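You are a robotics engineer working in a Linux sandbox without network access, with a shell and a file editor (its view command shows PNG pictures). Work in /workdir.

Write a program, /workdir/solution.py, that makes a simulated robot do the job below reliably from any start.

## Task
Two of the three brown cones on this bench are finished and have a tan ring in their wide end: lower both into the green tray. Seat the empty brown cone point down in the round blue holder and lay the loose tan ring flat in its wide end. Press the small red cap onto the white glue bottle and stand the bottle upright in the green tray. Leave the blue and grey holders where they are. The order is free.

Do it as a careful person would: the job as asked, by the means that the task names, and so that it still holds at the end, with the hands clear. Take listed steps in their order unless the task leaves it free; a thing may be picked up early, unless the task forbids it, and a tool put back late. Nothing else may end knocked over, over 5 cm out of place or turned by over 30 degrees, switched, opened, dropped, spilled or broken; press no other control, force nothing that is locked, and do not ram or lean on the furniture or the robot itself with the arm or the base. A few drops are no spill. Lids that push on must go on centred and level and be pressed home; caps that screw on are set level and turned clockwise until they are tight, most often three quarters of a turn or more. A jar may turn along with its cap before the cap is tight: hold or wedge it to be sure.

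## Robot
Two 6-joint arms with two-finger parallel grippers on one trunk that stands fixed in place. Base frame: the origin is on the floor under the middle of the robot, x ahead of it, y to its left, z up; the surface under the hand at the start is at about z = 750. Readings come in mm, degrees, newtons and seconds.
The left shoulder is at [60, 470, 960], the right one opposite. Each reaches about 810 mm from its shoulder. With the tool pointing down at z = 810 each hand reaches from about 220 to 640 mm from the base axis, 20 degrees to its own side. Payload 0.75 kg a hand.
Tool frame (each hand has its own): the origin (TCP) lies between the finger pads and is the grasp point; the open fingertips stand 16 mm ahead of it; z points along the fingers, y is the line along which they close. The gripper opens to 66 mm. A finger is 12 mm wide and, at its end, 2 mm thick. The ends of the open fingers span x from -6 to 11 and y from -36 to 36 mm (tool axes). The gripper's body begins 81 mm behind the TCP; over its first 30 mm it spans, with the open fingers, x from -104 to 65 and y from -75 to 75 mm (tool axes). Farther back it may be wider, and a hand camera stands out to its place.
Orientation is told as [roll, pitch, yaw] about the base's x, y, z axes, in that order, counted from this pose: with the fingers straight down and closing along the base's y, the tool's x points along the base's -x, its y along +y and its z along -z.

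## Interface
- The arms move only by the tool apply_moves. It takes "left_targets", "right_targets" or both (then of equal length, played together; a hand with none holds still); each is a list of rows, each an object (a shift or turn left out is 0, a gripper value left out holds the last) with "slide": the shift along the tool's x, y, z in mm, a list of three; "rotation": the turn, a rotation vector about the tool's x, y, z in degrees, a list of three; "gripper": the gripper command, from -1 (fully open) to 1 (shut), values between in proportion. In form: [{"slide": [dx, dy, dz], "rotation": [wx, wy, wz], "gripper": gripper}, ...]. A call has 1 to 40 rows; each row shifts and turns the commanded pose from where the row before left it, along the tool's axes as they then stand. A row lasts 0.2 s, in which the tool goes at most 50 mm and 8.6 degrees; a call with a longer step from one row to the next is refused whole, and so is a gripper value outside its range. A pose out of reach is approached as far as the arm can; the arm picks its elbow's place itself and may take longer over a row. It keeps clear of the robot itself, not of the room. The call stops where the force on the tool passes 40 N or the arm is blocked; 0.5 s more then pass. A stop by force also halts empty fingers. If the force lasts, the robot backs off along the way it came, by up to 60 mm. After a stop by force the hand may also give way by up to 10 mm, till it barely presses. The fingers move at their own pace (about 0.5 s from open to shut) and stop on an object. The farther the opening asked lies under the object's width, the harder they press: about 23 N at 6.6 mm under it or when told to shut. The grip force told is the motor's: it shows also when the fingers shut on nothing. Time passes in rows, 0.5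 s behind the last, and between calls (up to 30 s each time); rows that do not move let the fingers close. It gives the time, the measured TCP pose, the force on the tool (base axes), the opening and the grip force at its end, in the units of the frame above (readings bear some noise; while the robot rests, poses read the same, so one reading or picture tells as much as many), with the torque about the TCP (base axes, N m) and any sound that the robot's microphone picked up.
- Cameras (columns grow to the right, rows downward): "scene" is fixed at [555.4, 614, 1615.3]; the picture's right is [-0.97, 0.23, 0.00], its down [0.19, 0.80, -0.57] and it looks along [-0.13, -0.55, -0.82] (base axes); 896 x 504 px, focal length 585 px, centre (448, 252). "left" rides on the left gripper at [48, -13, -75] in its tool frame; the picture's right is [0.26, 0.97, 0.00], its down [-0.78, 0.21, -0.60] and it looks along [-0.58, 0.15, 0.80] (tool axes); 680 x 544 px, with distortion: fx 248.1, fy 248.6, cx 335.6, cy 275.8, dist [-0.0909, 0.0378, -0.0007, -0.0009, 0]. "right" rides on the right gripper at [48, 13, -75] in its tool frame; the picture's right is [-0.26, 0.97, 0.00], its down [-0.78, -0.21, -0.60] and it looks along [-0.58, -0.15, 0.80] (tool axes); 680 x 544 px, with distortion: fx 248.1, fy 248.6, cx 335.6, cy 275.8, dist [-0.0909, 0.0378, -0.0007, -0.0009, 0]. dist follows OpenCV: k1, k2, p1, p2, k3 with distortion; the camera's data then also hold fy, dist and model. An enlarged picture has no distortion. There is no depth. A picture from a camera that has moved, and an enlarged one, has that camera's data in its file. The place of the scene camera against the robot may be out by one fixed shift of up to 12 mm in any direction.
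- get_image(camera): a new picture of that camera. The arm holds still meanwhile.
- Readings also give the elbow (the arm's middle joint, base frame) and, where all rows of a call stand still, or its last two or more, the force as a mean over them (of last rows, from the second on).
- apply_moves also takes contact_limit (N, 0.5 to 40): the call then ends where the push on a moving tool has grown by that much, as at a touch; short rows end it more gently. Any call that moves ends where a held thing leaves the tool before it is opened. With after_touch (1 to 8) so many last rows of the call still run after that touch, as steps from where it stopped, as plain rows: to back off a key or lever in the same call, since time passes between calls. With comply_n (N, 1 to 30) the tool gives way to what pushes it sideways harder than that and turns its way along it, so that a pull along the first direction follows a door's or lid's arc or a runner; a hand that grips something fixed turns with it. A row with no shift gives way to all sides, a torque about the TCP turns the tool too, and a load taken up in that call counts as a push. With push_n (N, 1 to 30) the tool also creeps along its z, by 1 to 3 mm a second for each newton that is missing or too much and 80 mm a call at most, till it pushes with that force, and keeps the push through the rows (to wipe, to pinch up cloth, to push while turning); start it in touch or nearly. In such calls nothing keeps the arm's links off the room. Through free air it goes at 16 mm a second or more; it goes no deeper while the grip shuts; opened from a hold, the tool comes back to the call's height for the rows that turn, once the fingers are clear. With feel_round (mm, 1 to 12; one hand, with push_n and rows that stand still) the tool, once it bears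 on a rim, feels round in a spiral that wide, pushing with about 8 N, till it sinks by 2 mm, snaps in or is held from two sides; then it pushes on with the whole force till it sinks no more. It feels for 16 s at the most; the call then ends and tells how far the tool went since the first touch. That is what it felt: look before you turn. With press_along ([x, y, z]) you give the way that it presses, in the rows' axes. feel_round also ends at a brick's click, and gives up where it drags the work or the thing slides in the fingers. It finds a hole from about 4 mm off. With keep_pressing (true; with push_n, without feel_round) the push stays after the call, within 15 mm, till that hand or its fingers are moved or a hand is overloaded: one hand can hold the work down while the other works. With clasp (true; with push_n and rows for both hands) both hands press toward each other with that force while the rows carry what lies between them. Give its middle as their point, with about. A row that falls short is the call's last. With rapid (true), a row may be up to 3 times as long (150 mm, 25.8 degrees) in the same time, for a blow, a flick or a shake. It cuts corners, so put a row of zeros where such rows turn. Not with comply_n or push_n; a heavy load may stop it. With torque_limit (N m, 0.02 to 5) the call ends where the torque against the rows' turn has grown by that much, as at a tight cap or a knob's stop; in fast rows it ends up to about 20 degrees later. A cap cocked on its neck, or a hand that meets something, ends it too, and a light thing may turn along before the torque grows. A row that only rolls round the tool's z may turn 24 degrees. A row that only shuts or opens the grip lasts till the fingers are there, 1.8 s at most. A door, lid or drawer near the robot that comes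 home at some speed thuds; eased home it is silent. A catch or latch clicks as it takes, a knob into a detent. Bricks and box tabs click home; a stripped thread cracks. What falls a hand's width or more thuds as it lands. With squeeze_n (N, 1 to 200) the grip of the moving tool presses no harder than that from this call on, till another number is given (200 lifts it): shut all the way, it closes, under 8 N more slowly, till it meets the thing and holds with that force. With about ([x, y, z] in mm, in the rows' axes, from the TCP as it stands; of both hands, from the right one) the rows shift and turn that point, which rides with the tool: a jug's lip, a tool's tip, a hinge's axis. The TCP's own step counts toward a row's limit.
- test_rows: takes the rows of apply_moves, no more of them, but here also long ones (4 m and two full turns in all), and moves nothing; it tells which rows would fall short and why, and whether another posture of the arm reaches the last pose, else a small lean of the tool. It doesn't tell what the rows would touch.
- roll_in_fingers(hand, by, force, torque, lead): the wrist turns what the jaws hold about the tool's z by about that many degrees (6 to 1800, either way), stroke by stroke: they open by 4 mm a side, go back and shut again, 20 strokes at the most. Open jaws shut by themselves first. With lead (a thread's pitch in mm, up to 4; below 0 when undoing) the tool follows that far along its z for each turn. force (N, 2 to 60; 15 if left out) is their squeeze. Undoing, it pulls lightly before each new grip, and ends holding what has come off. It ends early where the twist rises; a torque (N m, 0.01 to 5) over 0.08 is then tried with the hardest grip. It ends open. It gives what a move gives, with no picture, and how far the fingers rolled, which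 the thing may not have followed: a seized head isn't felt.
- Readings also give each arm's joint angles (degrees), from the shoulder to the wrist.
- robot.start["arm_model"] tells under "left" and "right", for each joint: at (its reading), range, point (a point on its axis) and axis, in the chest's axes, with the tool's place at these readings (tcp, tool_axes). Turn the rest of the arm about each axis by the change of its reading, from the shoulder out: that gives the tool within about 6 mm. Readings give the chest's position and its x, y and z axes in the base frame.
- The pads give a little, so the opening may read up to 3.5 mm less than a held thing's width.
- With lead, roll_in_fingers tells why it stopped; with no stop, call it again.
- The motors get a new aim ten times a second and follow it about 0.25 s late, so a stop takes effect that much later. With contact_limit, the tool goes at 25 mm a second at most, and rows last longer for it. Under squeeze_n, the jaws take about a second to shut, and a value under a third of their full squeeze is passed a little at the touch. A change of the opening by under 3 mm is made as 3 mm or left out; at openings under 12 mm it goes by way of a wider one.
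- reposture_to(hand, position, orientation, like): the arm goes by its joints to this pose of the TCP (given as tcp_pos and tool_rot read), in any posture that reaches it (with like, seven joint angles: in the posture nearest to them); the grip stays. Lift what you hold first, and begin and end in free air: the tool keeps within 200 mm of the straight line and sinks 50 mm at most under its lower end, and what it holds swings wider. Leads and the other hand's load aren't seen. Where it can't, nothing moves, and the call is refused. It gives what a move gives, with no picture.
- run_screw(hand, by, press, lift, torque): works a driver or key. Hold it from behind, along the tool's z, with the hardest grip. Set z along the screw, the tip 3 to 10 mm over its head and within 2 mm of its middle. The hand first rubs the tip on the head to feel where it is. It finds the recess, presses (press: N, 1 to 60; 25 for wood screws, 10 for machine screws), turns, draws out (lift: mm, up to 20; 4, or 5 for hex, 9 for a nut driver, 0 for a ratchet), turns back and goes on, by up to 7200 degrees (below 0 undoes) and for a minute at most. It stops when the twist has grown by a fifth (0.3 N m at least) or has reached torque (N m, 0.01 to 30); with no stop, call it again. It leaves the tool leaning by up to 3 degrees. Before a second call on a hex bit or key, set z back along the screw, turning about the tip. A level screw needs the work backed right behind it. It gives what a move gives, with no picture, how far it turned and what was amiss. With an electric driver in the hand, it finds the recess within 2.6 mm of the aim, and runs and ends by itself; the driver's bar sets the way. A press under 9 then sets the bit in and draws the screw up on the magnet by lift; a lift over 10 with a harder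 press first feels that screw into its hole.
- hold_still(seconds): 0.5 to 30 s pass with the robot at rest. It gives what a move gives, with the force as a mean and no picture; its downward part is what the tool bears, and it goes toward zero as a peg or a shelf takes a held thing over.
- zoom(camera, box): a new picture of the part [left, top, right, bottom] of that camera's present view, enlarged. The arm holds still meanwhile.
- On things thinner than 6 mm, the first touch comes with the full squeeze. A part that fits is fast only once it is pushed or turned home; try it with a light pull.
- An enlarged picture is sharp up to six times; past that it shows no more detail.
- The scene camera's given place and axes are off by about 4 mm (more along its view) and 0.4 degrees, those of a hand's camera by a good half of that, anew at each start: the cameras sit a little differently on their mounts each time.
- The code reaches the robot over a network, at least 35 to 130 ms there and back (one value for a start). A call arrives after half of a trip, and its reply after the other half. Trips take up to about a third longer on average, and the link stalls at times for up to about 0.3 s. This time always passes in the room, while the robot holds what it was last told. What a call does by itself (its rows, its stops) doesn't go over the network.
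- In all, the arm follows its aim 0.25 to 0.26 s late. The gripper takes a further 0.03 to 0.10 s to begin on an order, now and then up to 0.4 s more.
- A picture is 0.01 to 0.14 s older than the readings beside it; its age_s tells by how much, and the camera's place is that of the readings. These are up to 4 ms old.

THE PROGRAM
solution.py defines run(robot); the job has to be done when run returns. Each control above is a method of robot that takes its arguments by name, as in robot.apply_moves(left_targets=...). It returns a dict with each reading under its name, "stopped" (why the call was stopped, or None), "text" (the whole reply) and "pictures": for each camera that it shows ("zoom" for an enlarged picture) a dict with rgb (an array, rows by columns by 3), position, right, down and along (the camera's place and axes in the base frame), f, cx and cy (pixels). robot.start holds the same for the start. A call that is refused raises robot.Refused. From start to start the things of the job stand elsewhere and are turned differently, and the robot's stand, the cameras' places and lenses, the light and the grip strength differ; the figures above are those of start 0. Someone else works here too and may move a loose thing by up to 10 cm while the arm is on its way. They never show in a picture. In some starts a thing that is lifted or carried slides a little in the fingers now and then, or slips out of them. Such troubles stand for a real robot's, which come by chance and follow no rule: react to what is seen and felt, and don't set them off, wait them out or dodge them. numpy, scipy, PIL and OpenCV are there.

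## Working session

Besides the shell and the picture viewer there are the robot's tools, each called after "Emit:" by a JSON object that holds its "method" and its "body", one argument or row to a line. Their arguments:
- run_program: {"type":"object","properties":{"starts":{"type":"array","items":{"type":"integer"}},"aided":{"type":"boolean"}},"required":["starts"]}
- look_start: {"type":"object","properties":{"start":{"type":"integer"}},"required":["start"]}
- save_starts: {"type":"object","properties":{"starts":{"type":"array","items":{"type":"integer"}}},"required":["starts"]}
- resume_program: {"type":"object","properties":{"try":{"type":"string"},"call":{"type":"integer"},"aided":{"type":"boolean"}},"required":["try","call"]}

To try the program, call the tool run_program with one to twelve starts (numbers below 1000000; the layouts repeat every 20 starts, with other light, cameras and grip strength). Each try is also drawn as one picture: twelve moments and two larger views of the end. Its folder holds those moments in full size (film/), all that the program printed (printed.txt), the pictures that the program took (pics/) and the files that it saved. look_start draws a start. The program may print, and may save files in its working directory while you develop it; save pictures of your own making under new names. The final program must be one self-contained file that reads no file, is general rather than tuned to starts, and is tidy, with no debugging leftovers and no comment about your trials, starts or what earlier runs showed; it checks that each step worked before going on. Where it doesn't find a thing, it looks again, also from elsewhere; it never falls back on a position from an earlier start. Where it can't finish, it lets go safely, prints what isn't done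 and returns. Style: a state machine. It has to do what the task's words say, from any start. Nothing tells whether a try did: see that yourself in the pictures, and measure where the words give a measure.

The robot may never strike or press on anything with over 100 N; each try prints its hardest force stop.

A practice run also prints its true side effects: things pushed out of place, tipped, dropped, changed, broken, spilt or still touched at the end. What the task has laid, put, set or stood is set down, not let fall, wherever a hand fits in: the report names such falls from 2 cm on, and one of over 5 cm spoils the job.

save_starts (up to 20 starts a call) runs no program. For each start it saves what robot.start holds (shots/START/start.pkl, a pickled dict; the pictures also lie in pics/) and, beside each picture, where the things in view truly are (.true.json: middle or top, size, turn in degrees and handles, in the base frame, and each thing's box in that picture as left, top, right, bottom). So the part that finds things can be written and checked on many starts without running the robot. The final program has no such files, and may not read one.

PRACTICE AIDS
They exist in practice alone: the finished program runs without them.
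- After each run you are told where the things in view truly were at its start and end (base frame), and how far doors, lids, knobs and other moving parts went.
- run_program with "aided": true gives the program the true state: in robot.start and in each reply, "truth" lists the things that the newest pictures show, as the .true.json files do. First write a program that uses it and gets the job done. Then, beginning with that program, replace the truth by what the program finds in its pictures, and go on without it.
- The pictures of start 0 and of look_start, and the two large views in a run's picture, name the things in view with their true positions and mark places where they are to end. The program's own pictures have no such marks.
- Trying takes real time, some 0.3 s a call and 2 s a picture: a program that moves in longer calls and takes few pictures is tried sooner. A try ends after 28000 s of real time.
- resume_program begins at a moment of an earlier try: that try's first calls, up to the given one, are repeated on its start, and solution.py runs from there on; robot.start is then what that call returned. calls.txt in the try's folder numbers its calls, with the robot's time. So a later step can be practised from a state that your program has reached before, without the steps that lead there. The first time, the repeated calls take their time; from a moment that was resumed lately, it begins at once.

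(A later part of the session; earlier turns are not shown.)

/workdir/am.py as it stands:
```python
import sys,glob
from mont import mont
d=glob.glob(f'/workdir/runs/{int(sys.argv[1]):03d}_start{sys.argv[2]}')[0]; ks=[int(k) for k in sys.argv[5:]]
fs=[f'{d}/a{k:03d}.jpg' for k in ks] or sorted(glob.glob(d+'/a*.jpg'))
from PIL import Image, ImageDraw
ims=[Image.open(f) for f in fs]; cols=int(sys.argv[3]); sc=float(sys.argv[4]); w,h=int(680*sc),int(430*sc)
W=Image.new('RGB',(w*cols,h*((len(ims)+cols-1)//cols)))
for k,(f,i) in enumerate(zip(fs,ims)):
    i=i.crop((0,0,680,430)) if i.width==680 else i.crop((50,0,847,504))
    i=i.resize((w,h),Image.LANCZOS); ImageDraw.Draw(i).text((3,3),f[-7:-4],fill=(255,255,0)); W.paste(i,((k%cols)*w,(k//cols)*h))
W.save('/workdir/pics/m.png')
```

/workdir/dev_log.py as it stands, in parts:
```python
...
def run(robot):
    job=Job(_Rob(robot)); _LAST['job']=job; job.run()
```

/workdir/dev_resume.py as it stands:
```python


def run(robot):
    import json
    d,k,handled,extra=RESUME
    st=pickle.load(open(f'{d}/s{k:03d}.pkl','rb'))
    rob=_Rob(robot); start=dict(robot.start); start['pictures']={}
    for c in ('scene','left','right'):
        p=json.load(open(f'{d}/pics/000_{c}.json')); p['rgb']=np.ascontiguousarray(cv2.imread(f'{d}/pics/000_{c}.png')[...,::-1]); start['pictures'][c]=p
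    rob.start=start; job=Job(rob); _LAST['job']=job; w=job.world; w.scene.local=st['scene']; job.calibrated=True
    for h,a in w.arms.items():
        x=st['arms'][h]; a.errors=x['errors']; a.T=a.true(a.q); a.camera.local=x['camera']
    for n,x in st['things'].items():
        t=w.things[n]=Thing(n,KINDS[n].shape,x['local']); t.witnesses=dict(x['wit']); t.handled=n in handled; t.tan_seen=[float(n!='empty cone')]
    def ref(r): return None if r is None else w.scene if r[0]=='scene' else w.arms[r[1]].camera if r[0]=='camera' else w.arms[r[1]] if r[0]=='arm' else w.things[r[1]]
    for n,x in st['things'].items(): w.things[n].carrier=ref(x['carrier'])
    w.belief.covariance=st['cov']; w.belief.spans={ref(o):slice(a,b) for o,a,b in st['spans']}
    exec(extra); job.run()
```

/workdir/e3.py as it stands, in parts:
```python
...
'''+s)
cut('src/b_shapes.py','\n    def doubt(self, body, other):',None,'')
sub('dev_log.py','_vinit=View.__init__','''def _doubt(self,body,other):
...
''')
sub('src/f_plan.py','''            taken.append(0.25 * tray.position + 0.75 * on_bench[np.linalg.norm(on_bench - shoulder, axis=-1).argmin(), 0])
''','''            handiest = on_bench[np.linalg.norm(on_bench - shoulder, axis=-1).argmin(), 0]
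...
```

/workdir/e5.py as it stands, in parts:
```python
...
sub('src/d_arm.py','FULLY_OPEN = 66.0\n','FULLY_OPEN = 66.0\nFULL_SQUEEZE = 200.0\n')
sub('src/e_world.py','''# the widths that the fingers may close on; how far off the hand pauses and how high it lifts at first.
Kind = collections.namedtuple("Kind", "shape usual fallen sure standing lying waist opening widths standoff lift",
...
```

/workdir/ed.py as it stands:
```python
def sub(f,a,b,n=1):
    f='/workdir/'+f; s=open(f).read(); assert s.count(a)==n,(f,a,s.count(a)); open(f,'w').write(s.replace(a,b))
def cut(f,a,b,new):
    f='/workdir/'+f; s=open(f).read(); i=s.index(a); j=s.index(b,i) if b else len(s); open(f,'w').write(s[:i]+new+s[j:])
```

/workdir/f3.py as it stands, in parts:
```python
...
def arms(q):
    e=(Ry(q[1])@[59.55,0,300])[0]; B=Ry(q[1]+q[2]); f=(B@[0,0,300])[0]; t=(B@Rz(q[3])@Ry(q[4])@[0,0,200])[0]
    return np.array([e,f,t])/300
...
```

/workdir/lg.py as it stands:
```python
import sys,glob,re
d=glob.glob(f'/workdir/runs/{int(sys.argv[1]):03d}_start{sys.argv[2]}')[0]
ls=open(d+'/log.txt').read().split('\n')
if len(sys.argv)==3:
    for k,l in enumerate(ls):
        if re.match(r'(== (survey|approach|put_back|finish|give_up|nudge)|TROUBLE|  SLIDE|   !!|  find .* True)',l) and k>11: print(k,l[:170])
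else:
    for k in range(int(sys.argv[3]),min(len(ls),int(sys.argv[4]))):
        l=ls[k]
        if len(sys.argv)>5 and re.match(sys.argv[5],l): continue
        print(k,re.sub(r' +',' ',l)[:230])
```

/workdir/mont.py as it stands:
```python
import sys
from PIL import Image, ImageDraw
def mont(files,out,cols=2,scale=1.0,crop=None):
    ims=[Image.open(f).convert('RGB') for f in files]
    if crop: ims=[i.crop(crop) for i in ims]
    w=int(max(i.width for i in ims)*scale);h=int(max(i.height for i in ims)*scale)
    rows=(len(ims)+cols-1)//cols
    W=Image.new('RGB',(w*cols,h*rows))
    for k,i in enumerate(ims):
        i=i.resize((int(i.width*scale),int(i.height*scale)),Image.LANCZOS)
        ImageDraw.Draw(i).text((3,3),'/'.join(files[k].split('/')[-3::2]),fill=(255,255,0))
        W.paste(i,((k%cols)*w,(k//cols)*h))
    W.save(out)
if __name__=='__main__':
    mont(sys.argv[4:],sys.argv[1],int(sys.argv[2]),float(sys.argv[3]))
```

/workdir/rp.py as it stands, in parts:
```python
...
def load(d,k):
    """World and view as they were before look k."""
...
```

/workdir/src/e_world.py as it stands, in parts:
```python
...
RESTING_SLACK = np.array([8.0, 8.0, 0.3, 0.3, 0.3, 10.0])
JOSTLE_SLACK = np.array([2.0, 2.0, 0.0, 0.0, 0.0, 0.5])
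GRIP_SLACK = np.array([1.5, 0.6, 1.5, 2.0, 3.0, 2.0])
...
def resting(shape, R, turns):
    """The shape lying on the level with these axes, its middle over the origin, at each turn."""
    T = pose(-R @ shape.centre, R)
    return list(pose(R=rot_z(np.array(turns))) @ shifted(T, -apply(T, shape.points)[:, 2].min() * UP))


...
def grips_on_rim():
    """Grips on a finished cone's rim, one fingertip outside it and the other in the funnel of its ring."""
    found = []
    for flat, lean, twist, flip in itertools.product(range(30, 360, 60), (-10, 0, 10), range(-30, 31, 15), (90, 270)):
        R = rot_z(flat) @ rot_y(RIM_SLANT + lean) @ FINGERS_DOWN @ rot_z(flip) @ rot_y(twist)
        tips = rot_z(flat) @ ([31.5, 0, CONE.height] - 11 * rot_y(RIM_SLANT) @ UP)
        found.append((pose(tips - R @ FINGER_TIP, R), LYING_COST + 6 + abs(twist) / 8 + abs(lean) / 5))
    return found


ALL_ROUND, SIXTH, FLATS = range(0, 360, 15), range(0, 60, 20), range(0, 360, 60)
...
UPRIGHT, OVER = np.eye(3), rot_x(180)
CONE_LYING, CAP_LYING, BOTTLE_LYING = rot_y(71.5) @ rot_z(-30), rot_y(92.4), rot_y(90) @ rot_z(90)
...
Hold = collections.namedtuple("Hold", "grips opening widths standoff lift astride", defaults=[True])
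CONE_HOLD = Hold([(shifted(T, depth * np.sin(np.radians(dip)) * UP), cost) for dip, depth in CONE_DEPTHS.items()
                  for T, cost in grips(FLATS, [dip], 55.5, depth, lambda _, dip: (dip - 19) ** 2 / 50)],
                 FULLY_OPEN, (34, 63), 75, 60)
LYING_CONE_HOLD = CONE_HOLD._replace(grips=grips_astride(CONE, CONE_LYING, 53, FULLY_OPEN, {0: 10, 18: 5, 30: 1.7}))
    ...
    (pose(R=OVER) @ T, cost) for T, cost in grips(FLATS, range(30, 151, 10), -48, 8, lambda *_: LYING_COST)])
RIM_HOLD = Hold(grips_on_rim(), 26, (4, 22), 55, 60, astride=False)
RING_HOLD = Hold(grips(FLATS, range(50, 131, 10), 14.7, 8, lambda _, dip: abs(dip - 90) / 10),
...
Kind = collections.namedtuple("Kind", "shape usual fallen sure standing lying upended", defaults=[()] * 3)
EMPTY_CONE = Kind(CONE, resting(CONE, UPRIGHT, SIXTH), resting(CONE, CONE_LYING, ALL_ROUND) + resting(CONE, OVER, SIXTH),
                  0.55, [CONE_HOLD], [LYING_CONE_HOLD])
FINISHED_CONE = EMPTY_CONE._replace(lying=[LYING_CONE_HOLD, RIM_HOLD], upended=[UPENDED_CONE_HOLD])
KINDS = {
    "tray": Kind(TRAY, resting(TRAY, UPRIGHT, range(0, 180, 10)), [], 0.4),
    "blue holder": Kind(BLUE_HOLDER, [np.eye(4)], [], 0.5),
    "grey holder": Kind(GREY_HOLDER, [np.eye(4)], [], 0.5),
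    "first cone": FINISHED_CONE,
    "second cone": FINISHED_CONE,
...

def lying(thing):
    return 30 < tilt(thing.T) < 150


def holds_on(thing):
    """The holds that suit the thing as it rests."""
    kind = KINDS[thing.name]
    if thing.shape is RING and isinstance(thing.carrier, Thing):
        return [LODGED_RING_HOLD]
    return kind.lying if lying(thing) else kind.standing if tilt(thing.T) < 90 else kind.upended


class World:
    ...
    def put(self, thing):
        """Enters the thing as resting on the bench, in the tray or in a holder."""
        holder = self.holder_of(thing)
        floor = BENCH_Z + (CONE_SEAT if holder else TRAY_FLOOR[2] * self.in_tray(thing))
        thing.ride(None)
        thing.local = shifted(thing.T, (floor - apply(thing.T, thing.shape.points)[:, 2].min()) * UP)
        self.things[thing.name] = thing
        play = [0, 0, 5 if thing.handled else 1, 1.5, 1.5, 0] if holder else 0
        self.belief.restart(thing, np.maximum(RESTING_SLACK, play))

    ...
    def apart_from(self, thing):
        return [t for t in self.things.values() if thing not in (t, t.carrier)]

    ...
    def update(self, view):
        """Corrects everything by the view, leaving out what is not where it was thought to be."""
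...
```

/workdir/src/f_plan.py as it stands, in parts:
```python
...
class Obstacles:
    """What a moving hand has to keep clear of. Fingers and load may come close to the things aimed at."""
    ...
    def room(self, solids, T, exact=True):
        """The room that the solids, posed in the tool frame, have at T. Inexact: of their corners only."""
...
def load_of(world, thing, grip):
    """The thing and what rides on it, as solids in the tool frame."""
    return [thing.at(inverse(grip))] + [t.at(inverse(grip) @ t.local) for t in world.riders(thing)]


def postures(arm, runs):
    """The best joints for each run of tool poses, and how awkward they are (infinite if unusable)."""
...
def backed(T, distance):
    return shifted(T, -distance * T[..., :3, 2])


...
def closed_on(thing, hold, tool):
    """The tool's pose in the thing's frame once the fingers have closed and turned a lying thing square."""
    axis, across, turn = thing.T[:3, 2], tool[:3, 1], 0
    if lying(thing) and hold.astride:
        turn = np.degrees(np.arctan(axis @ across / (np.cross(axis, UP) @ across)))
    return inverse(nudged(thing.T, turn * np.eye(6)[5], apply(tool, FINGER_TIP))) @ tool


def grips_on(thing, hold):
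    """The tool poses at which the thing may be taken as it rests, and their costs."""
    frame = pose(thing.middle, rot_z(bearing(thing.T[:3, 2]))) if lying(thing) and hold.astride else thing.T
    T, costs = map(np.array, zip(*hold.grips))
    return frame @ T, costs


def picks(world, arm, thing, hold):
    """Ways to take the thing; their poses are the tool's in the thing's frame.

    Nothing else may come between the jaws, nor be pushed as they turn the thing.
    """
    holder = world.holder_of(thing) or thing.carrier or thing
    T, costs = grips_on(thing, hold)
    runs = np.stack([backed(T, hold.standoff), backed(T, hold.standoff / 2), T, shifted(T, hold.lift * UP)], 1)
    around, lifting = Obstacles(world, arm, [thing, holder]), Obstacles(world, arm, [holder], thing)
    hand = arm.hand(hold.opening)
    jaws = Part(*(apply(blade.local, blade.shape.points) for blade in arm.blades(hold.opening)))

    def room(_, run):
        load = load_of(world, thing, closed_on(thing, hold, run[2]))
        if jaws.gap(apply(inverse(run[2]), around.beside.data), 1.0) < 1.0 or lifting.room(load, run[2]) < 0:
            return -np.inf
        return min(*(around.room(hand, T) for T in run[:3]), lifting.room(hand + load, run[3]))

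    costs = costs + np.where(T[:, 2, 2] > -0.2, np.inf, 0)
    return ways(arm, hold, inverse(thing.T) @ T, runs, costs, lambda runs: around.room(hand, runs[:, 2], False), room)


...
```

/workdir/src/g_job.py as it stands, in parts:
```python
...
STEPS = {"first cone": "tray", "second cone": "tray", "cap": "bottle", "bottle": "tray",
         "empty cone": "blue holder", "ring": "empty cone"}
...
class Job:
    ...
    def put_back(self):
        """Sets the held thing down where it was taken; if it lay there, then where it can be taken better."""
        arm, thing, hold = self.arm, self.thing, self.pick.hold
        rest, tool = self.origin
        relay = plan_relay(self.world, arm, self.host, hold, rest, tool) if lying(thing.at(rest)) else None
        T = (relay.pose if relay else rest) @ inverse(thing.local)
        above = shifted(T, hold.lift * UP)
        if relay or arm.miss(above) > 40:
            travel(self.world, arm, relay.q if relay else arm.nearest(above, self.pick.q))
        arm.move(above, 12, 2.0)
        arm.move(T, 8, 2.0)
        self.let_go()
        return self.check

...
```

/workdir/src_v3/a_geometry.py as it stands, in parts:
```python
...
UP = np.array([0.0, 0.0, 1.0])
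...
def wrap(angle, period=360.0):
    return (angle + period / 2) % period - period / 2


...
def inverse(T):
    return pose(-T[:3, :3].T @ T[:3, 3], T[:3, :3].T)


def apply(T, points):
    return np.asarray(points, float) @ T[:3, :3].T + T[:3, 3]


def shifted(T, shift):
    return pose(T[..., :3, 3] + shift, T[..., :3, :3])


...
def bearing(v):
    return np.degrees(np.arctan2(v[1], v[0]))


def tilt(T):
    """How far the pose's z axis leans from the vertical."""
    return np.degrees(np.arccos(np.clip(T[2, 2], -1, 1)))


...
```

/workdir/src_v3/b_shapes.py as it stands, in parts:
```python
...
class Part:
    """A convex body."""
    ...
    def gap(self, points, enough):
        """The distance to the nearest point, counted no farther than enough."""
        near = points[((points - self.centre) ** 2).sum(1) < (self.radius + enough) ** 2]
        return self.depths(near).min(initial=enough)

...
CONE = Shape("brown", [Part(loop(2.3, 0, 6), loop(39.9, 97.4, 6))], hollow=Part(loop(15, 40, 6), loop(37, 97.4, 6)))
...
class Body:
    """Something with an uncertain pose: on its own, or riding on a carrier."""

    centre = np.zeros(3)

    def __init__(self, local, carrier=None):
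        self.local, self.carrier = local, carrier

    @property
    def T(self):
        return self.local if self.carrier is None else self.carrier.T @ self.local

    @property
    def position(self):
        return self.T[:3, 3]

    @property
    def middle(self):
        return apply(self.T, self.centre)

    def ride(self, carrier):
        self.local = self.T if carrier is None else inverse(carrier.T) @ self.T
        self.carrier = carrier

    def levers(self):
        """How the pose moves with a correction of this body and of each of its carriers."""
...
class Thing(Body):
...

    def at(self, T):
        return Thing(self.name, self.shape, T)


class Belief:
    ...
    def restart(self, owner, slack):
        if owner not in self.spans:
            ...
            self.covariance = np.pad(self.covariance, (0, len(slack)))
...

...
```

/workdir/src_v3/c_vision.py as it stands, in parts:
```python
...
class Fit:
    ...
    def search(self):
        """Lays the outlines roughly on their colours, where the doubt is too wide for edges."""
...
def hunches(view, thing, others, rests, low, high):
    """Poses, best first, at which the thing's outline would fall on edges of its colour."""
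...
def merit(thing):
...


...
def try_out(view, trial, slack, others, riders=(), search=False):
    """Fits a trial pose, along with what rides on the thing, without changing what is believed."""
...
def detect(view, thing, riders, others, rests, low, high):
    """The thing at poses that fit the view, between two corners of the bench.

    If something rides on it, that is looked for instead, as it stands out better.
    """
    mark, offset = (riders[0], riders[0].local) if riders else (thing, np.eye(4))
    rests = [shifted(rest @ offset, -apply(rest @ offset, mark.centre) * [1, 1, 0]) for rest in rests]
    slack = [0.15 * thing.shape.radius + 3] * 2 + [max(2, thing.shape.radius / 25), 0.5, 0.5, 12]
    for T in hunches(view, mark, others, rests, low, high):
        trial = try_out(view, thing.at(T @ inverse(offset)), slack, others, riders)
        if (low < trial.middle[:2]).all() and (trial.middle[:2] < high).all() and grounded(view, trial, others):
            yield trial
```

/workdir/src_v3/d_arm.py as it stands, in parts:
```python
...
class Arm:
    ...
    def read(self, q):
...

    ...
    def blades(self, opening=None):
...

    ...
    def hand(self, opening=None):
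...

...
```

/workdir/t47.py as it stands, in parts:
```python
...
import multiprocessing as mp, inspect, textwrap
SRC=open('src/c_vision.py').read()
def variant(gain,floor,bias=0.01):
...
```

Emit:
{"method": "run_program", "body": {
  "starts": [1,10,2,17],
  "aided": true
}}

```text
start 1: the program ran to its end; ended at 298 s after 147 calls; force stops 0; side effects: none; picture: runs/035_start1/film.png
truly, at the start (base frame, mm): finished cone middle [355.0, 148.0, 804.0], turned -90.0 degrees; green packing tray middle [570.0, -2.0, 775.0], turned -90.0 degrees; finished cone middle [400.0, -192.0, 804.0], turned -90.0 degrees; brown cone middle [610.0, 248.0, 799.0], turned 164.0 degrees; blue cone holder top [355.0, 148.0, 755.0], turned -90.0 degrees; tan ring middle [399.0, 305.0, 758.0], turned -82.0 degrees; glue bottle middle [335.0, -43.0, 804.0], turned 91.0 degrees; green packing tray top [570.0, -2.0, 754.0], turned -90.0 degrees; cone holder middle [400.0, -192.0, 776.0], turned -90.0 degrees; cone holder middle [355.0, 148.0, 776.0], turned -90.0 degrees; glue bottle cap middle [350.0, 70.0, 767.0], turned -90.0 degrees; marker pen middle [650.0, -252.0, 759.0], turned -90.0 degrees
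truly, at the end (base frame, mm): finished cone middle [568.0, 37.0, 772.0], turned -119.0 degrees; green packing tray middle [570.0, -2.0, 775.0], turned -90.0 degrees; finished cone middle [400.0, -192.0, 804.0], turned -90.0 degrees; brown cone middle [610.0, 248.0, 799.0], turned 164.0 degrees; blue cone holder top [353.0, 148.0, 755.0], turned -90.0 degrees; tan ring middle [399.0, 305.0, 758.0], turned -82.0 degrees; glue bottle middle [335.0, -43.0, 804.0], turned 91.0 degrees; green packing tray top [570.0, -2.0, 754.0], turned -90.0 degrees; cone holder middle [353.0, 148.0, 776.0], turned -90.0 degrees; cone holder middle [400.0, -192.0, 776.0], turned -90.0 degrees; glue bottle cap middle [350.0, 70.0, 767.0], turned -90.0 degrees
Not done: a finished cone is not in the tray; the cap is not pressed onto the bottle; the bottle does not stand in the tray; the empty cone is not seated in the blue holder; the ring does not lie flat in its cone

start 10: the program ran to its end; ended at 246 s after 137 calls; force stops 0; side effects: none; picture: runs/035_start10/film.png
truly, at the start (base frame, mm): finished cone middle [355.0, 164.0, 804.0], turned -90.0 degrees; green packing tray middle [570.0, 14.0, 775.0], turned -90.0 degrees; finished cone middle [400.0, -176.0, 804.0], turned -90.0 degrees; brown cone middle [598.0, 223.0, 799.0], turned 106.0 degrees; blue cone holder top [355.0, 164.0, 755.0], turned -90.0 degrees; tan ring middle [425.0, 358.0, 758.0], turned 122.0 degrees; glue bottle middle [346.0, -66.0, 804.0], turned -72.0 degrees; green packing tray top [570.0, 14.0, 754.0], turned -90.0 degrees; cone holder middle [400.0, -176.0, 776.0], turned -90.0 degrees; glue bottle cap middle [350.0, 70.0, 767.0], turned -90.0 degrees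; cone holder middle [355.0, 164.0, 776.0], turned -90.0 degrees; marker pen middle [650.0, -236.0, 759.0], turned -90.0 degrees
truly, at the end (base frame, mm): finished cone middle [629.0, 92.0, 772.0], turned -97.0 degrees; green packing tray middle [570.0, 14.0, 775.0], turned -90.0 degrees; finished cone middle [400.0, -176.0, 804.0], turned -90.0 degrees; brown cone middle [598.0, 223.0, 799.0], turned 106.0 degrees; blue cone holder top [355.0, 164.0, 755.0], turned -90.0 degrees; tan ring middle [425.0, 358.0, 758.0], turned 122.0 degrees; glue bottle middle [346.0, -66.0, 804.0], turned -72.0 degrees; green packing tray top [570.0, 14.0, 754.0], turned -90.0 degrees; cone holder middle [355.0, 164.0, 776.0], turned -90.0 degrees; cone holder middle [400.0, -176.0, 776.0], turned -90.0 degrees; glue bottle cap middle [350.0, 70.0, 767.0], turned -90.0 degrees
Not done: a finished cone is not in the tray; the cap is not pressed onto the bottle; the bottle does not stand in the tray; the empty cone is not seated in the blue holder; the ring does not lie flat in its cone; the first cone fell into its place

start 2: the program ran to its end; ended at 315 s after 169 calls; force stops 0; side effects: none; picture: runs/035_start2/film.png
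truly, at the start (base frame, mm): finished cone middle [375.0, 50.0, 804.0], turned -90.0 degrees; green packing tray middle [590.0, -100.0, 775.0], turned -90.0 degrees; finished cone middle [420.0, -290.0, 804.0], turned -90.0 degrees; brown cone middle [661.0, 100.0, 799.0], turned -93.0 degrees; blue cone holder top [375.0, 50.0, 755.0], turned -90.0 degrees; tan ring middle [419.0, 186.0, 758.0], turned -63.0 degrees; glue bottle middle [406.0, -74.0, 804.0], turned -22.0 degrees; green packing tray top [590.0, -100.0, 754.0], turned -90.0 degrees; cone holder middle [375.0, 50.0, 776.0], turned -90.0 degrees; glue bottle cap middle [400.0, -180.0, 767.0], turned -90.0 degrees; cone holder middle [420.0, -290.0, 776.0], turned -90.0 degrees
truly, at the end (base frame, mm): finished cone middle [601.0, -68.0, 772.0], turned 148.0 degrees; green packing tray middle [590.0, -100.0, 775.0], turned -90.0 degrees; finished cone middle [420.0, -290.0, 804.0], turned -90.0 degrees; brown cone middle [661.0, 100.0, 799.0], turned -93.0 degrees; blue cone holder top [375.0, 50.0, 755.0], turned -90.0 degrees; tan ring middle [419.0, 186.0, 758.0], turned -63.0 degrees; glue bottle middle [406.0, -74.0, 804.0], turned -22.0 degrees; green packing tray top [590.0, -100.0, 754.0], turned -90.0 degrees; glue bottle cap middle [400.0, -180.0, 767.0], turned -90.0 degrees; cone holder middle [420.0, -290.0, 776.0], turned -90.0 degrees; cone holder middle [375.0, 50.0, 776.0], turned -90.0 degrees
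Not done: a finished cone is not in the tray; the cap is not pressed onto the bottle; the bottle does not stand in the tray; the empty cone is not seated in the blue holder; the ring does not lie flat in its cone

start 17: the program ran to its end; ended at 257 s after 142 calls; force stops 0; side effects: none; picture: runs/035_start17/film.png
truly, at the start (base frame, mm): finished cone middle [355.0, 166.0, 804.0], turned -90.0 degrees; green packing tray middle [570.0, 16.0, 775.0], turned -90.0 degrees; finished cone middle [400.0, -174.0, 804.0], turned -90.0 degrees; brown cone middle [630.0, 207.0, 799.0], turned -106.0 degrees; blue cone holder top [355.0, 166.0, 755.0], turned -90.0 degrees; tan ring middle [518.0, 274.0, 758.0], turned 171.0 degrees; glue bottle middle [362.0, -62.0, 804.0], turned 133.0 degrees; green packing tray top [570.0, 16.0, 754.0], turned -90.0 degrees; cone holder middle [400.0, -174.0, 776.0], turned -90.0 degrees; glue bottle cap middle [350.0, 70.0, 767.0], turned -90.0 degrees; cone holder middle [355.0, 166.0, 776.0], turned -90.0 degrees; marker pen middle [650.0, -234.0, 759.0], turned -90.0 degrees
truly, at the end (base frame, mm): finished cone middle [566.0, 57.0, 772.0], turned 119.0 degrees; green packing tray middle [570.0, 16.0, 775.0], turned -90.0 degrees; finished cone middle [400.0, -174.0, 804.0], turned -90.0 degrees; brown cone middle [630.0, 207.0, 799.0], turned -106.0 degrees; blue cone holder top [354.0, 166.0, 755.0], turned -90.0 degrees; tan ring middle [518.0, 274.0, 758.0], turned 171.0 degrees; glue bottle middle [362.0, -62.0, 804.0], turned 133.0 degrees; green packing tray top [570.0, 16.0, 754.0], turned -90.0 degrees; cone holder middle [354.0, 166.0, 776.0], turned -90.0 degrees; cone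 holder middle [400.0, -174.0, 776.0], turned -90.0 degrees; glue bottle cap middle [350.0, 70.0, 767.0], turned -90.0 degrees
Not done: a finished cone is not in the tray; the cap is not pressed onto the bottle; the bottle does not stand in the tray; the empty cone is not seated in the blue holder; the ring does not lie flat in its cone
```

```bash
cd /workdir && for d in runs/035_*; do echo $d; grep -E "^TEST|grip 0|TROUBLE|SLIDE" $d/log.txt | cut -c1-90 | tr '\n' '|' | sed 's/|TEST/\nTEST/g; s/   */ /g'; echo; done
```

```text
runs/035_start1
 grip 0 -> 54.6 33.1| SLIDE [-2.1 -1.4 0.5] [-1.4 1.5 -3.8]
TEST lean 10 twist -30 dip 49 z 808| grip 0 -> 16.5 33.5| SLIDE [0.4 0.2 1.6] [-3.4 -0. 1.5]
TEST lean 0 twist 30 dip 60 z 796| grip 0 -> 16.8 33.2| SLIDE [-0.5 0.6 3. ] [ 2.7 -0.1 1.7]
TEST lean 10 twist 15 dip 57 z 808| grip 0 -> 15.9 33.7| SLIDE [-0.8 0.2 1.2] [-3.4 -0.2 -1.5]
TEST lean 10 twist -15 dip 57 z 808| grip 0 -> 16.5 33.2| SLIDE [ 0.4 -0.3 0.8] [ 3.5 -0.1 -1.5]
TEST lean 10 twist 15 dip 57 z 808| grip 0 -> 15.6 32.9|
runs/035_start10
 grip 0 -> 54.5 24.4
TEST lean 10 twist 30 dip 63 z 796| grip 0 -> 16.8 23.7
TEST lean 10 twist 30 dip 63 z 796| grip 0 -> 16.2 23.3
TEST lean 10 twist -15 dip 57 z 808| grip 0 -> 16.8 24.6
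TEST lean 10 twist 0 dip 61 z 808| grip 0 -> 15.5 23.6| SLIDE [0.1 1.2 0.8] [ 1.7 -0.1 0. ]|
runs/035_start17
 grip 0 -> 53.5 32.8
TEST lean 0 twist 30 dip 60 z 796| grip 0 -> 16.1 33.4| SLIDE [-1.3 -0.4 3. ] [-2.5 -0. -1.1]
TEST lean 10 twist 30 dip 63 z 796| grip 0 -> 16.4 33.2
TEST lean 0 twist 0 dip 51 z 808| grip 0 -> 15.0 33.3| SLIDE [-0.2 0.9 3.1] [ 2.7 0.1 -0.4]
TEST lean 10 twist -15 dip 57 z 808| grip 0 -> 16.1 33.2| SLIDE [ 0.5 -0.8 1.1] [ 4.2 -0.1 -1.8]
TEST lean 10 twist 30 dip 63 z 796| grip 0 -> 16.4 32.9| SLIDE [ 0.3 -0.5 0.4] [ 3. -0.8 2.1]|
runs/035_start2
 grip 0 -> 56.6 31.0
TEST lean 10 twist 30 dip 63 z 796| grip 0 -> 16.4 31.0| SLIDE [-0.2 0.5 11.4] [-6.3 2.9 -0.9]
TEST lean 10 twist -15 dip 57 z 808| grip 0 -> 16.4 30.9| SLIDE [0.7 1.3 2.6] [-4.8 -0.7 1.9]
TEST lean 10 twist -30 dip 49 z 808| grip 0 -> 17.2 30.8| SLIDE [-0. 1.2 0.3] [-3.4 -0.2 2.8]
TEST lean 10 twist -30 dip 49 z 808| grip 0 -> 17.2 30.7| SLIDE [0.5 1.2 1.3] [-4.1 -0.3 3. ]
TEST lean 0 twist 30 dip 42 z 808| grip 0 -> 17.2 31.2| SLIDE [0.4 0.6 4.8] [ 3. 2.4 -0.2]|
```

```bash
cd /workdir && python - <<'E'
from ed import *
sub('src/e_world.py','Hold(grips_on_rim(), 26, (4, 22), 55','Hold(grips_on_rim(), 30, (8, 23), 55')
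sub('src/e_world.py','[31.5, 0, CONE.height] - 11 *','[29.5, 0, CONE.height] - 10 *')
sub('src/e_world.py','''EMPTY_CONE = Kind(CONE, resting(CONE, UPRIGHT, SIXTH), resting(CONE, CONE_LYING, ALL_ROUND) + resting(CONE, OVER, SIXTH),
                  0.55, [CONE_HOLD], [LYING_CONE_HOLD])''','''EMPTY_CONE = Kind(CONE, resting(CONE, UPRIGHT, SIXTH),
                  resting(CONE, CONE_LYING, ALL_ROUND) + resting(CONE, OVER, SIXTH), 0.55, [CONE_HOLD], [LYING_CONE_HOLD])''')
E
awk 'length>120' src/*.py; grep -n -A4 "== survey second cone call 58" runs/029_start94/log.txt | cut -c1-150; grep -n -A12 "== survey first cone call 33" runs/030_start94/log.txt | cut -c1-200
cat > t55.py <<'E'
from rp import *
d='/workdir/runs/030_start94'; ims=[]
for k in map(int,sys.argv[1:]):
    w,v,st=load(d,k); w.update(v); t=w.things['first cone']; others=w.apart_from(t)
    print(k,st['cam'],'now %.2f seen %.2f'%(t.quality,t.seen),t.middle,bearing(t.T[:3,2]))
    for lean in (0.5,3,6,10):
        best=max((try_out(v,t.at(T),[10,10,max(2.5,lean/2),lean,lean,12],others) for T in [t.T]+hunches(v,t,others,KINDS[t.name].fallen,t.middle[:2]-60,t.middle[:2]+60)),key=merit)
        R=best.T[:3,:3]; print('   lean',lean,'merit %.2f'%merit(best),best.middle,'head %.0f tilt %.1f roll %.0f'%(bearing(R[:,2]),tilt(best.T),wrap(bearing(R[2,:2])-30,60)),'low %.1f'%apply(best.T,CONE.points)[:,2].min())
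E

```

```text
                  resting(CONE, CONE_LYING, ALL_ROUND) + resting(CONE, OVER, SIXTH), 0.55, [CONE_HOLD], [LYING_CONE_HOLD])
94:== survey second cone call 58 t 126.2 real 201
95- look 17 scene 0.6s tray 0.9 0.98 | blue 0.8 0.97 | grey 1.0 0.96 | ring 1.0 0.86 | cap 1.0 0.99 | bott 1.0 0.53 | empt 1.0 0.99 | firs 1.0 0.41 | 
96-  find second cone True 2.6s 0.90 [462.1  87.7 802.8] 
97- look 18 scene 0.2s tray 0.7 0.98 | blue 0.9 0.99 | grey 0.6 0.89 | ring 0.6 0.75 | cap 1.0 1.00 | bott 1.0 0.71 | firs 0.8 0.53 | seco 0.9 0.96 | 
98-  find second cone False 0.0s
58:== survey first cone call 33 t 74.3 real 149
59- look 10 scene 0.2s tray 1.0 0.97 | blue 0.9 0.95 | grey 0.7 0.93 | ring 1.0 0.87 | cap 1.0 0.99 | bott 1.0 0.61 | empt 1.0 0.99 | firs 1.0 0.00 | seco 0.7 0.92  
60-  find first cone True 2.9s 0.75 [618.1 -84.3 771.4] 
61- look 11 scene 0.1s tray 0.6 0.93 | grey 0.7 0.80 | firs 0.6 0.57 | seco 0.2 0.96  
62-  find first cone False 1.0s
63-  find first cone True 0.7s 0.68 [630.1 -82.7 771.3] 
64- look 12 right 0.9s tray 0.6 0.94 | firs 0.6 0.68 | empt 0.3 0.98 MOVED ['first cone']
65-     errors [-0.6  0.1 -0.2  1.6  2.9  1.6  1.9 -1.4  1.5] in tool [  1.1  -8.3 240.6] axis [-93. -32.  17.] doubt 2.5
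66-  find first cone False 2.2s
67- look 13 scene 0.2s tray 0.7 0.91 | grey 0.3 0.74 | firs 0.6 0.13  
68-  find first cone False 0.9s
69- look 14 right 0.1s tray 0.6 0.95 | firs 0.6 0.66 | empt 0.7 1.00  
70-     errors [-0.1  0.2 -0.2  1.1  2.8  2.5  1.7 -3.4  2. ] in tool [ 52.2 -58.2 217.9] axis [-87. -37.  31.] doubt 1.8
```

```bash
cd /workdir && python t55.py 11 12 14; grep -o "finished cone middle \[6[^;]*" runs/030_start94/*.txt | head -3; python am.py 30 94 3 0.7 11 12 14; python am.py 29 94 2 0.7 17 18 && cp pics/m.png pics/m2.png && python am.py 30 94 3 0.7 11 12 14
```

```text
11 scene now 0.57 seen 0.64 [618.8  -83.96 771.38] 22.237434656599188
   lean 0.5 merit 0.62 [619.03 -80.73 767.26] head 22 tilt 71.5 roll -0 low 749.9
   lean 3 merit 0.68 [651.93 -61.57 798.61] head -165 tilt 172.9 roll -6 low 745.8
   lean 6 merit 0.77 [620.18 -81.67 767.25] head 15 tilt 66.3 roll 12 low 745.7
   lean 10 merit 0.96 [620.68 -83.5  769.12] head 17 tilt 68.4 roll 22 low 749.1
12 right now 0.15 seen 0.57 [618.67 -83.92 771.38] 22.209288633406405
   lean 0.5 merit 0.68 [632.9  -80.77 767.14] head 15 tilt 71.5 roll 0 low 749.8
   lean 3 merit 0.70 [680.33 -45.15 767.27] head -122 tilt 72.9 roll -1 low 748.2
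   lean 6 merit 0.92 [627.53 -82.83 772.24] head 17 tilt 65.9 roll 18 low 750.3
   lean 10 merit 0.94 [623.57 -85.83 775.02] head 17 tilt 68.3 roll 21 low 754.9
14 right now 0.67 seen 0.61 [629.49 -82.49 771.34] 15.385975705013738
   lean 0.5 merit 0.67 [631.83 -81.62 767.72] head 16 tilt 71.5 roll -0 low 750.4
   lean 3 merit 0.66 [632.28 -81.21 767.48] head 16 tilt 72.6 roll 1 low 748.8
   lean 6 merit 0.90 [627.77 -82.92 771.75] head 17 tilt 66.6 roll 17 low 750.4
   lean 10 merit 0.96 [625.21 -84.08 773.46] head 17 tilt 67.5 roll 21 low 752.7
```

View /workdir/pics/m2.png

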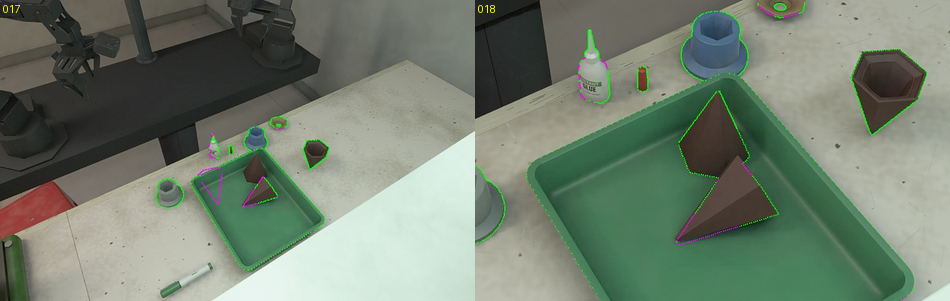

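```bash
cd /workdir && python - <<'E'
from ed import *
sub('src/e_world.py','''EMPTY_CONE = Kind(CONE, resting(CONE, UPRIGHT, SIXTH),
                  resting(CONE, CONE_LYING, ALL_ROUND) + resting(CONE, OVER, SIXTH), 0.55, [CONE_HOLD], [LYING_CONE_HOLD])''','''FALLEN_CONES = resting(CONE, CONE_LYING, ALL_ROUND) + resting(CONE, OVER, SIXTH)
EMPTY_CONE = Kind(CONE, resting(CONE, UPRIGHT, SIXTH), FALLEN_CONES, 0.55, [CONE_HOLD], [LYING_CONE_HOLD])''')
sub('src/e_world.py','''def lying(thing):
    return 30 < tilt(thing.T) < 150


''','')
sub('src/b_shapes.py','''    def at(self, T):''','''    @property
    def lying(self):
        return 30 < tilt(self.T) < 150

    @property
    def may_lean(self):
        """A lying cone can come to rest on an edge, propped by something."""
        return self.shape is CONE and self.lying

    def at(self, T):''')
import re
for f in ('e_world','f_plan','g_job'):
    p=f'/workdir/src/{f}.py'; s=open(p).read()
    s=s.replace('lying(thing.at(rest))','thing.at(rest).lying'); s=re.sub(r'\blying\(thing\)','thing.lying',s); open(p,'w').write(s)
sub('src/c_vision.py','''    slack = [0.15 * thing.shape.radius + 3] * 2 + [max(2, thing.shape.radius / 25), 0.5, 0.5, 12]
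    for T in hunches(view, mark, others, rests, low, high):
        trial = try_out(view, thing.at(T @ inverse(offset)), slack, others, riders)
''','''    aside, up = 0.15 * thing.shape.radius + 3, max(2, thing.shape.radius / 25)
    for T in hunches(view, mark, others, rests, low, high):
        trial = thing.at(T @ inverse(offset))
        lean = 10 if trial.may_lean else 0.5
        try_out(view, trial, [aside, aside, up, lean, lean, 12], others, riders)
''')
sub('src/e_world.py','''        self.belief.restart(thing, np.maximum(RESTING_SLACK, play))''','''        self.belief.restart(thing, np.maximum(LEANING_SLACK if thing.may_lean else RESTING_SLACK, play))''')
sub('src/e_world.py','JOSTLE_SLACK = np','LEANING_SLACK = np.array([8.0, 8.0, 1.5, 6.0, 6.0, 10.0])\nJOSTLE_SLACK = np')
E
grep -n "lying(" src/*.py; awk 'length>120' src/*.py
cat > dev_case.py <<'E'

import os
RESUME={94:('/workdir/runs/029_start94',17,['first cone','second cone'],"job.fallen.add(CONE); job.laid.append(w.things['first cone'].middle); w.things['second cone'].witnesses={}\nfor n in STEPS:\n    if n!='second cone': job.attempts[n]=99"),
46:('/workdir/runs/031_start46',15,['first cone','second cone'],"job.fallen.add(CONE); job.laid.append(w.things['first cone'].middle); w.things['second cone'].witnesses={}\nfor n in STEPS:\n    if n!='second cone': job.attempts[n]=99")}[int(re.search(r'start(\d+)',os.getcwd())[1])]
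E
python build.py 2400 dev_log.py dev_case.py dev_resume.py
```

```text
src/b_shapes.py:210:    def lying(self):
2178 lines
```

Emit:
{"method": "resume_program", "body": {
  "try": "029_start94",
  "call": 58
}}

```text
start 94: the program ran to its end; ended at 189 s after 35 calls; force stops 0; side effects: none; picture: runs/036_start94/film.png
truly, at the start (base frame, mm): finished cone middle [355.0, 167.0, 804.0], turned -90.0 degrees; green packing tray middle [570.0, 17.0, 775.0], turned -90.0 degrees; finished cone middle [400.0, -173.0, 804.0], turned -90.0 degrees; brown cone middle [541.0, 254.0, 799.0], turned -177.0 degrees; blue cone holder top [355.0, 167.0, 755.0], turned -90.0 degrees; tan ring middle [327.0, 286.0, 758.0], turned -162.0 degrees; glue bottle middle [332.0, 17.0, 804.0], turned 33.0 degrees; green packing tray top [570.0, 17.0, 754.0], turned -90.0 degrees; cone holder middle [400.0, -173.0, 776.0], turned -90.0 degrees; glue bottle cap middle [350.0, 70.0, 767.0], turned -90.0 degrees; cone holder middle [355.0, 167.0, 776.0], turned -90.0 degrees
truly, at the end (base frame, mm): finished cone middle [546.0, 40.0, 772.0], turned 27.0 degrees; green packing tray middle [568.0, 19.0, 775.0], turned -90.0 degrees; finished cone middle [488.0, -40.0, 804.0], turned -120.0 degrees; brown cone middle [541.0, 254.0, 799.0], turned -177.0 degrees; blue cone holder top [354.0, 167.0, 755.0], turned -90.0 degrees; tan ring middle [327.0, 286.0, 758.0], turned -162.0 degrees; glue bottle middle [332.0, 17.0, 804.0], turned 33.0 degrees; green packing tray top [568.0, 19.0, 754.0], turned -90.0 degrees; cone holder middle [354.0, 167.0, 776.0], turned -90.0 degrees; cone holder middle [401.0, -173.0, 776.0], turned -91.0 degrees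; glue bottle cap middle [350.0, 70.0, 767.0], turned -90.0 degrees
Not done: the cap is not pressed onto the bottle; the bottle does not stand in the tray; the empty cone is not seated in the blue holder; the ring does not lie flat in its cone
```

Emit:
{"method": "resume_program", "body": {
  "try": "031_start46",
  "call": 57
}}

```text
start 46: the program ran to its end; ended at 151 s after 16 calls; force stops 0; side effects: finished cone was dropped, not set down; picture: runs/037_start46/film.png
truly, at the start (base frame, mm): finished cone middle [405.0, 82.0, 804.0], turned -90.0 degrees; green packing tray middle [620.0, -53.0, 775.0], turned 93.0 degrees; finished cone middle [450.0, -258.0, 804.0], turned -90.0 degrees; brown cone middle [623.0, 177.0, 799.0], turned -112.0 degrees; blue cone holder top [405.0, 82.0, 755.0], turned -90.0 degrees; tan ring middle [422.0, 302.0, 758.0], turned 133.0 degrees; glue bottle middle [384.0, -118.0, 804.0], turned -94.0 degrees; green packing tray top [620.0, -53.0, 754.0], turned 93.0 degrees; cone holder middle [405.0, 82.0, 776.0], turned -90.0 degrees; glue bottle cap middle [400.0, -180.0, 767.0], turned -90.0 degrees; cone holder middle [450.0, -258.0, 776.0], turned -90.0 degrees
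truly, at the end (base frame, mm): finished cone middle [615.0, -13.0, 772.0], turned -158.0 degrees; green packing tray middle [620.0, -53.0, 775.0], turned 93.0 degrees; finished cone middle [559.0, 42.0, 772.0], turned -104.0 degrees; brown cone middle [623.0, 177.0, 799.0], turned -112.0 degrees; blue cone holder top [405.0, 82.0, 755.0], turned -90.0 degrees; tan ring middle [422.0, 302.0, 758.0], turned 133.0 degrees; glue bottle middle [384.0, -118.0, 804.0], turned -94.0 degrees; green packing tray top [620.0, -53.0, 754.0], turned 93.0 degrees; glue bottle cap middle [400.0, -180.0, 767.0], turned -90.0 degrees; cone holder middle [405.0, 82.0, 776.0], turned -90.0 degrees; cone holder middle [450.0, -258.0, 776.0], turned -90.0 degrees
Not done: the cap is not pressed onto the bottle; the bottle does not stand in the tray; the empty cone is not seated in the blue holder; the ring does not lie flat in its cone; the second cone fell into its place
```

```bash
cd /workdir && python lg.py 36 94 0 90 '\s+(errors|move|find.*False)' | cut -c1-150; python lg.py 37 46 0 90 '\s+(errors|move|look|find.*False)' | cut -c1-150
```

```text
0 == survey None call 0 t None real 144
1  look 1 scene 0.2s tray 0.9 0.98 | blue 0.8 0.97 | grey 1.0 0.97 | ring 1.0 0.85 | cap 1.0 0.99 | bott 1.0 0.50 | empt 1.0 0.99 | firs 1.0 0.42 | se
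2  find second cone True 2.0s 0.90 [462.2 87.7 802.8] 
3  look 2 scene 0.1s tray 0.7 0.98 | blue 0.9 0.99 | grey 0.6 0.88 | ring 0.6 0.75 | cap 1.0 1.00 | bott 1.0 0.70 | firs 0.8 0.56 | seco 0.9 0.96 | em
5  look 3 left 0.2s tray 0.8 0.67 | blue 0.1 0.88 | grey 0.6 0.78 | cap 1.0 0.99 | bott 1.0 0.67 | firs 0.9 0.51 | seco 0.7 0.86 | empt 1.0 0.97 
7 == choose None call 9 t 141.1 real 164
8  way second cone left 18.5 [-56. 24. 104. 56. 30. -81.]
9 == approach second cone call 9 t 141.1 real 168
10  grip 66.0 -> 65.5 0.0
11  look 4 left 0.1s tray 0.7 0.94 | firs 0.6 0.65 | seco 0.4 0.81 | empt 0.6 0.96 
14  look 5 left 0.1s tray 0.3 0.96 | firs 0.4 0.60 | seco 0.5 0.75 | empt 0.4 0.99 
17  look 6 left 0.1s tray 0.2 0.89 | firs 0.2 0.64 | seco 0.5 0.68 | empt 0.3 1.00 
19 == grip second cone call 17 t 157.1 real 186
20  grip 0 -> 42.5 31.9
22 == carry second cone call 19 t 161.3 real 191
23  look 7 left 0.1s tray 0.3 0.81 | firs 0.2 0.97 | seco 0.9 0.85 | empt 0.6 0.87 
25  way second cone left 6.1 [-48. 45. 64. -15. 31. 26.]
26 == lower second cone call 21 t 168.0 real 201
27  look 8 left 0.2s tray 0.3 0.82 | grey 0.8 0.72 | firs 0.3 0.70 | seco 1.0 0.88 
31  SLIDE [2.6 0.5 2.5] [ 3.2 -0.6 -0.6]
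32  look 9 left 0.2s tray 0.1 0.97 | grey 0.3 0.47 | firs 0.4 0.62 | seco 1.0 0.85 
35 == release second cone call 26 t 174.0 real 211
36  grip 66.0 -> 65.9 0.1
37 == check second cone call 27 t 175.2 real 212
39  look 10 left 0.2s tray 0.4 0.91 | grey 0.8 0.70 | firs 0.8 0.63 | seco 1.0 0.94 
41 == choose second cone call 29 t 178.2 real 217
42 == review second cone call 29 t 178.2 real 217
43  look 11 left 0.2s tray 0.8 0.75 | grey 0.7 0.82 | firs 1.0 0.70 | seco 1.0 0.90 | empt 0.2 0.88 
45  look 12 left 0.2s tray 0.8 0.81 | blue 1.0 0.98 | ring 0.8 0.86 | cap 1.0 0.89 | bott 0.5 0.79 | firs 1.0 0.74 | seco 0.8 0.93 | empt 0.6 0.97 
47 == survey second cone call 33 t 185.4 real 225
48  look 13 scene 0.2s tray 1.0 0.97 | blue 0.8 0.97 | grey 1.0 0.97 | ring 1.0 0.87 | cap 1.0 0.99 | bott 1.0 0.51 | firs 1.0 0.76 | seco 1.0 0.99 | 
49 == choose second cone call 35 t 188.7 real 229
50 == finish second cone call 35 t 188.7 real 229
51 
0 == survey None call 0 t None real 0
2  find second cone True 2.7s 0.90 [550.4 35.8 772.4] 
7 == choose None call 8 t 131.8 real 20
8 == review None call 8 t 131.8 real 20
11 == survey None call 14 t 147.1 real 36
13 == choose None call 16 t 150.5 real 41
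14 == finish None call 16 t 150.5 real 41
15 
```

```bash
cd /workdir && cat > t54.py <<'E'
from rp import *
d=glob.glob(f'/workdir/runs/{int(sys.argv[1]):03d}_start{sys.argv[2]}')[0]; k=int(sys.argv[3]); w,v,st=load(d,k); t=w.things[sys.argv[4]]; tray=w.things['tray']
print(t.middle,bearing(t.T[:3,2]),tilt(t.T),[np.linalg.norm((t.middle-a.shoulder)[:2]).round() for a in w.arms.values()], np.abs(apply(inverse(tray.T)@t.T,CONE.points)).max(0))
for hold in holds_on(t):
  T,c=grips_on(t,hold)
  for a in w.arms.values():
    runs=np.stack([backed(T,hold.standoff),backed(T,37),T,shifted(T,60*UP)],1); q,aw=postures(a,runs); print(hold.opening,a.side,np.isfinite(aw).sum())
    around=Obstacles(w,a,[t]); lifting=Obstacles(w,a,[t],t); jaws = Part(*(apply(blade.local, blade.shape.points) for blade in a.blades(hold.opening)))
    rows=[(min(jaws.gap(apply(inverse(T[i]),around.beside.data),10),around.room(a.hand(hold.opening),T[i])),i) for i in np.flatnonzero(np.isfinite(aw)&(T[:,2,2]<-0.2))]
    for g,i in sorted(rows)[::-1][:3]:
        print('  %d cost %.1f dip %.0f head %.0f'%(i,c[i]+aw[i],np.degrees(np.arcsin(-T[i,2,2])),bearing(T[i,:3,2])),'room %.1f'%g,'load %.1f'%lifting.room(load_of(w,t,closed_on(t,hold,T[i])),T[i]),[round(float(around.room([s],T[i])),1) for s in a.hand(hold.opening)])
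E
python t54.py 37 46 6 'second cone'
```

```text
[550.65  36.38 771.88] -158.30196198216663 70.3797213898633 [np.float64(655.0), np.float64(705.0)] [119.99 117.91  71.81]
66.0 left 11
  301 cost 14.3 dip 62 head -63 room -11.4 load -6.2 [30.0, 0.3, 30.0, 7.3, 24.8, 18.5]
  310 cost 11.7 dip 61 head -43 room -11.9 load -0.8 [29.0, 0.7, 30.0, 2.8, 20.0, 27.7]
  331 cost 11.7 dip 61 head -43 room -12.5 load -0.8 [0.7, 29.3, 3.0, 30.0, 1.6, 17.0]
66.0 right 0
30 left 53
  119 cost 24.6 dip 53 head -27 room 10.0 load -0.4 [24.0, 28.9, 29.7, 30.0, 16.4, 30.0]
  117 cost 25.8 dip 60 head -2 room 10.0 load -0.4 [27.2, 30.0, 30.0, 30.0, 30.0, 30.0]
  112 cost 22.3 dip 60 head -2 room 10.0 load -0.4 [29.8, 26.6, 30.0, 27.2, 30.0, 30.0]
30 right 43
  118 cost 22.9 dip 46 head 74 room 10.0 load -0.4 [30.0, 25.9, 30.0, 18.6, 10.1, 30.0]
  116 cost 21.9 dip 56 head 56 room 10.0 load -0.4 [26.6, 26.6, 30.0, 30.0, 21.3, 30.0]
  113 cost 22.0 dip 56 head 56 room 10.0 load -0.4 [27.9, 27.9, 22.6, 30.0, 30.0, 30.0]
```

```bash
cd /workdir && python - <<'E'
from ed import *
sub('src/f_plan.py','''    def room(_, run):
        load = load_of(world, thing, closed_on(thing, hold, run[2]))
        if jaws.gap(apply(inverse(run[2]), around.beside.data), 1.0) < 1.0 or lifting.room(load, run[2]) < 0:
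''','''    pushing = min(lifting.room(load_of(world, thing, np.eye(4)), thing.T) - 1, 0)

    def room(_, run):
        load = load_of(world, thing, closed_on(thing, hold, run[2]))
        if jaws.gap(apply(inverse(run[2]), around.beside.data), 1.0) < 1.0 or lifting.room(load, run[2]) < pushing:
''')
sub('src/f_plan.py','''for blade in arm.blades(hold.opening)))

    pushing''','''for blade in arm.blades(hold.opening)))
    pushing''')
E
python build.py 2400 dev_log.py dev_case.py dev_resume.py
```

```text
2179 lines
```

Emit:
{"method": "resume_program", "body": {
  "try": "031_start46",
  "call": 57
}}

```text
start 46: the program ran to its end; ended at 195 s after 37 calls; force stops 0; side effects: none; picture: runs/038_start46/film.png
truly, at the start (base frame, mm): finished cone middle [405.0, 82.0, 804.0], turned -90.0 degrees; green packing tray middle [620.0, -53.0, 775.0], turned 93.0 degrees; finished cone middle [450.0, -258.0, 804.0], turned -90.0 degrees; brown cone middle [623.0, 177.0, 799.0], turned -112.0 degrees; blue cone holder top [405.0, 82.0, 755.0], turned -90.0 degrees; tan ring middle [422.0, 302.0, 758.0], turned 133.0 degrees; glue bottle middle [384.0, -118.0, 804.0], turned -94.0 degrees; green packing tray top [620.0, -53.0, 754.0], turned 93.0 degrees; cone holder middle [405.0, 82.0, 776.0], turned -90.0 degrees; glue bottle cap middle [400.0, -180.0, 767.0], turned -90.0 degrees; cone holder middle [450.0, -258.0, 776.0], turned -90.0 degrees
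truly, at the end (base frame, mm): finished cone middle [615.0, -13.0, 772.0], turned -158.0 degrees; green packing tray middle [620.0, -53.0, 775.0], turned 93.0 degrees; finished cone middle [567.0, -79.0, 772.0], turned -42.0 degrees; brown cone middle [623.0, 177.0, 799.0], turned -112.0 degrees; blue cone holder top [405.0, 82.0, 755.0], turned -90.0 degrees; tan ring middle [422.0, 302.0, 758.0], turned 133.0 degrees; glue bottle middle [384.0, -118.0, 804.0], turned -94.0 degrees; green packing tray top [620.0, -53.0, 754.0], turned 93.0 degrees; glue bottle cap middle [400.0, -180.0, 767.0], turned -90.0 degrees; cone holder middle [405.0, 82.0, 776.0], turned -90.0 degrees; cone holder middle [450.0, -258.0, 776.0], turned -90.0 degrees
Not done: the cap is not pressed onto the bottle; the bottle does not stand in the tray; the empty cone is not seated in the blue holder; the ring does not lie flat in its cone
```

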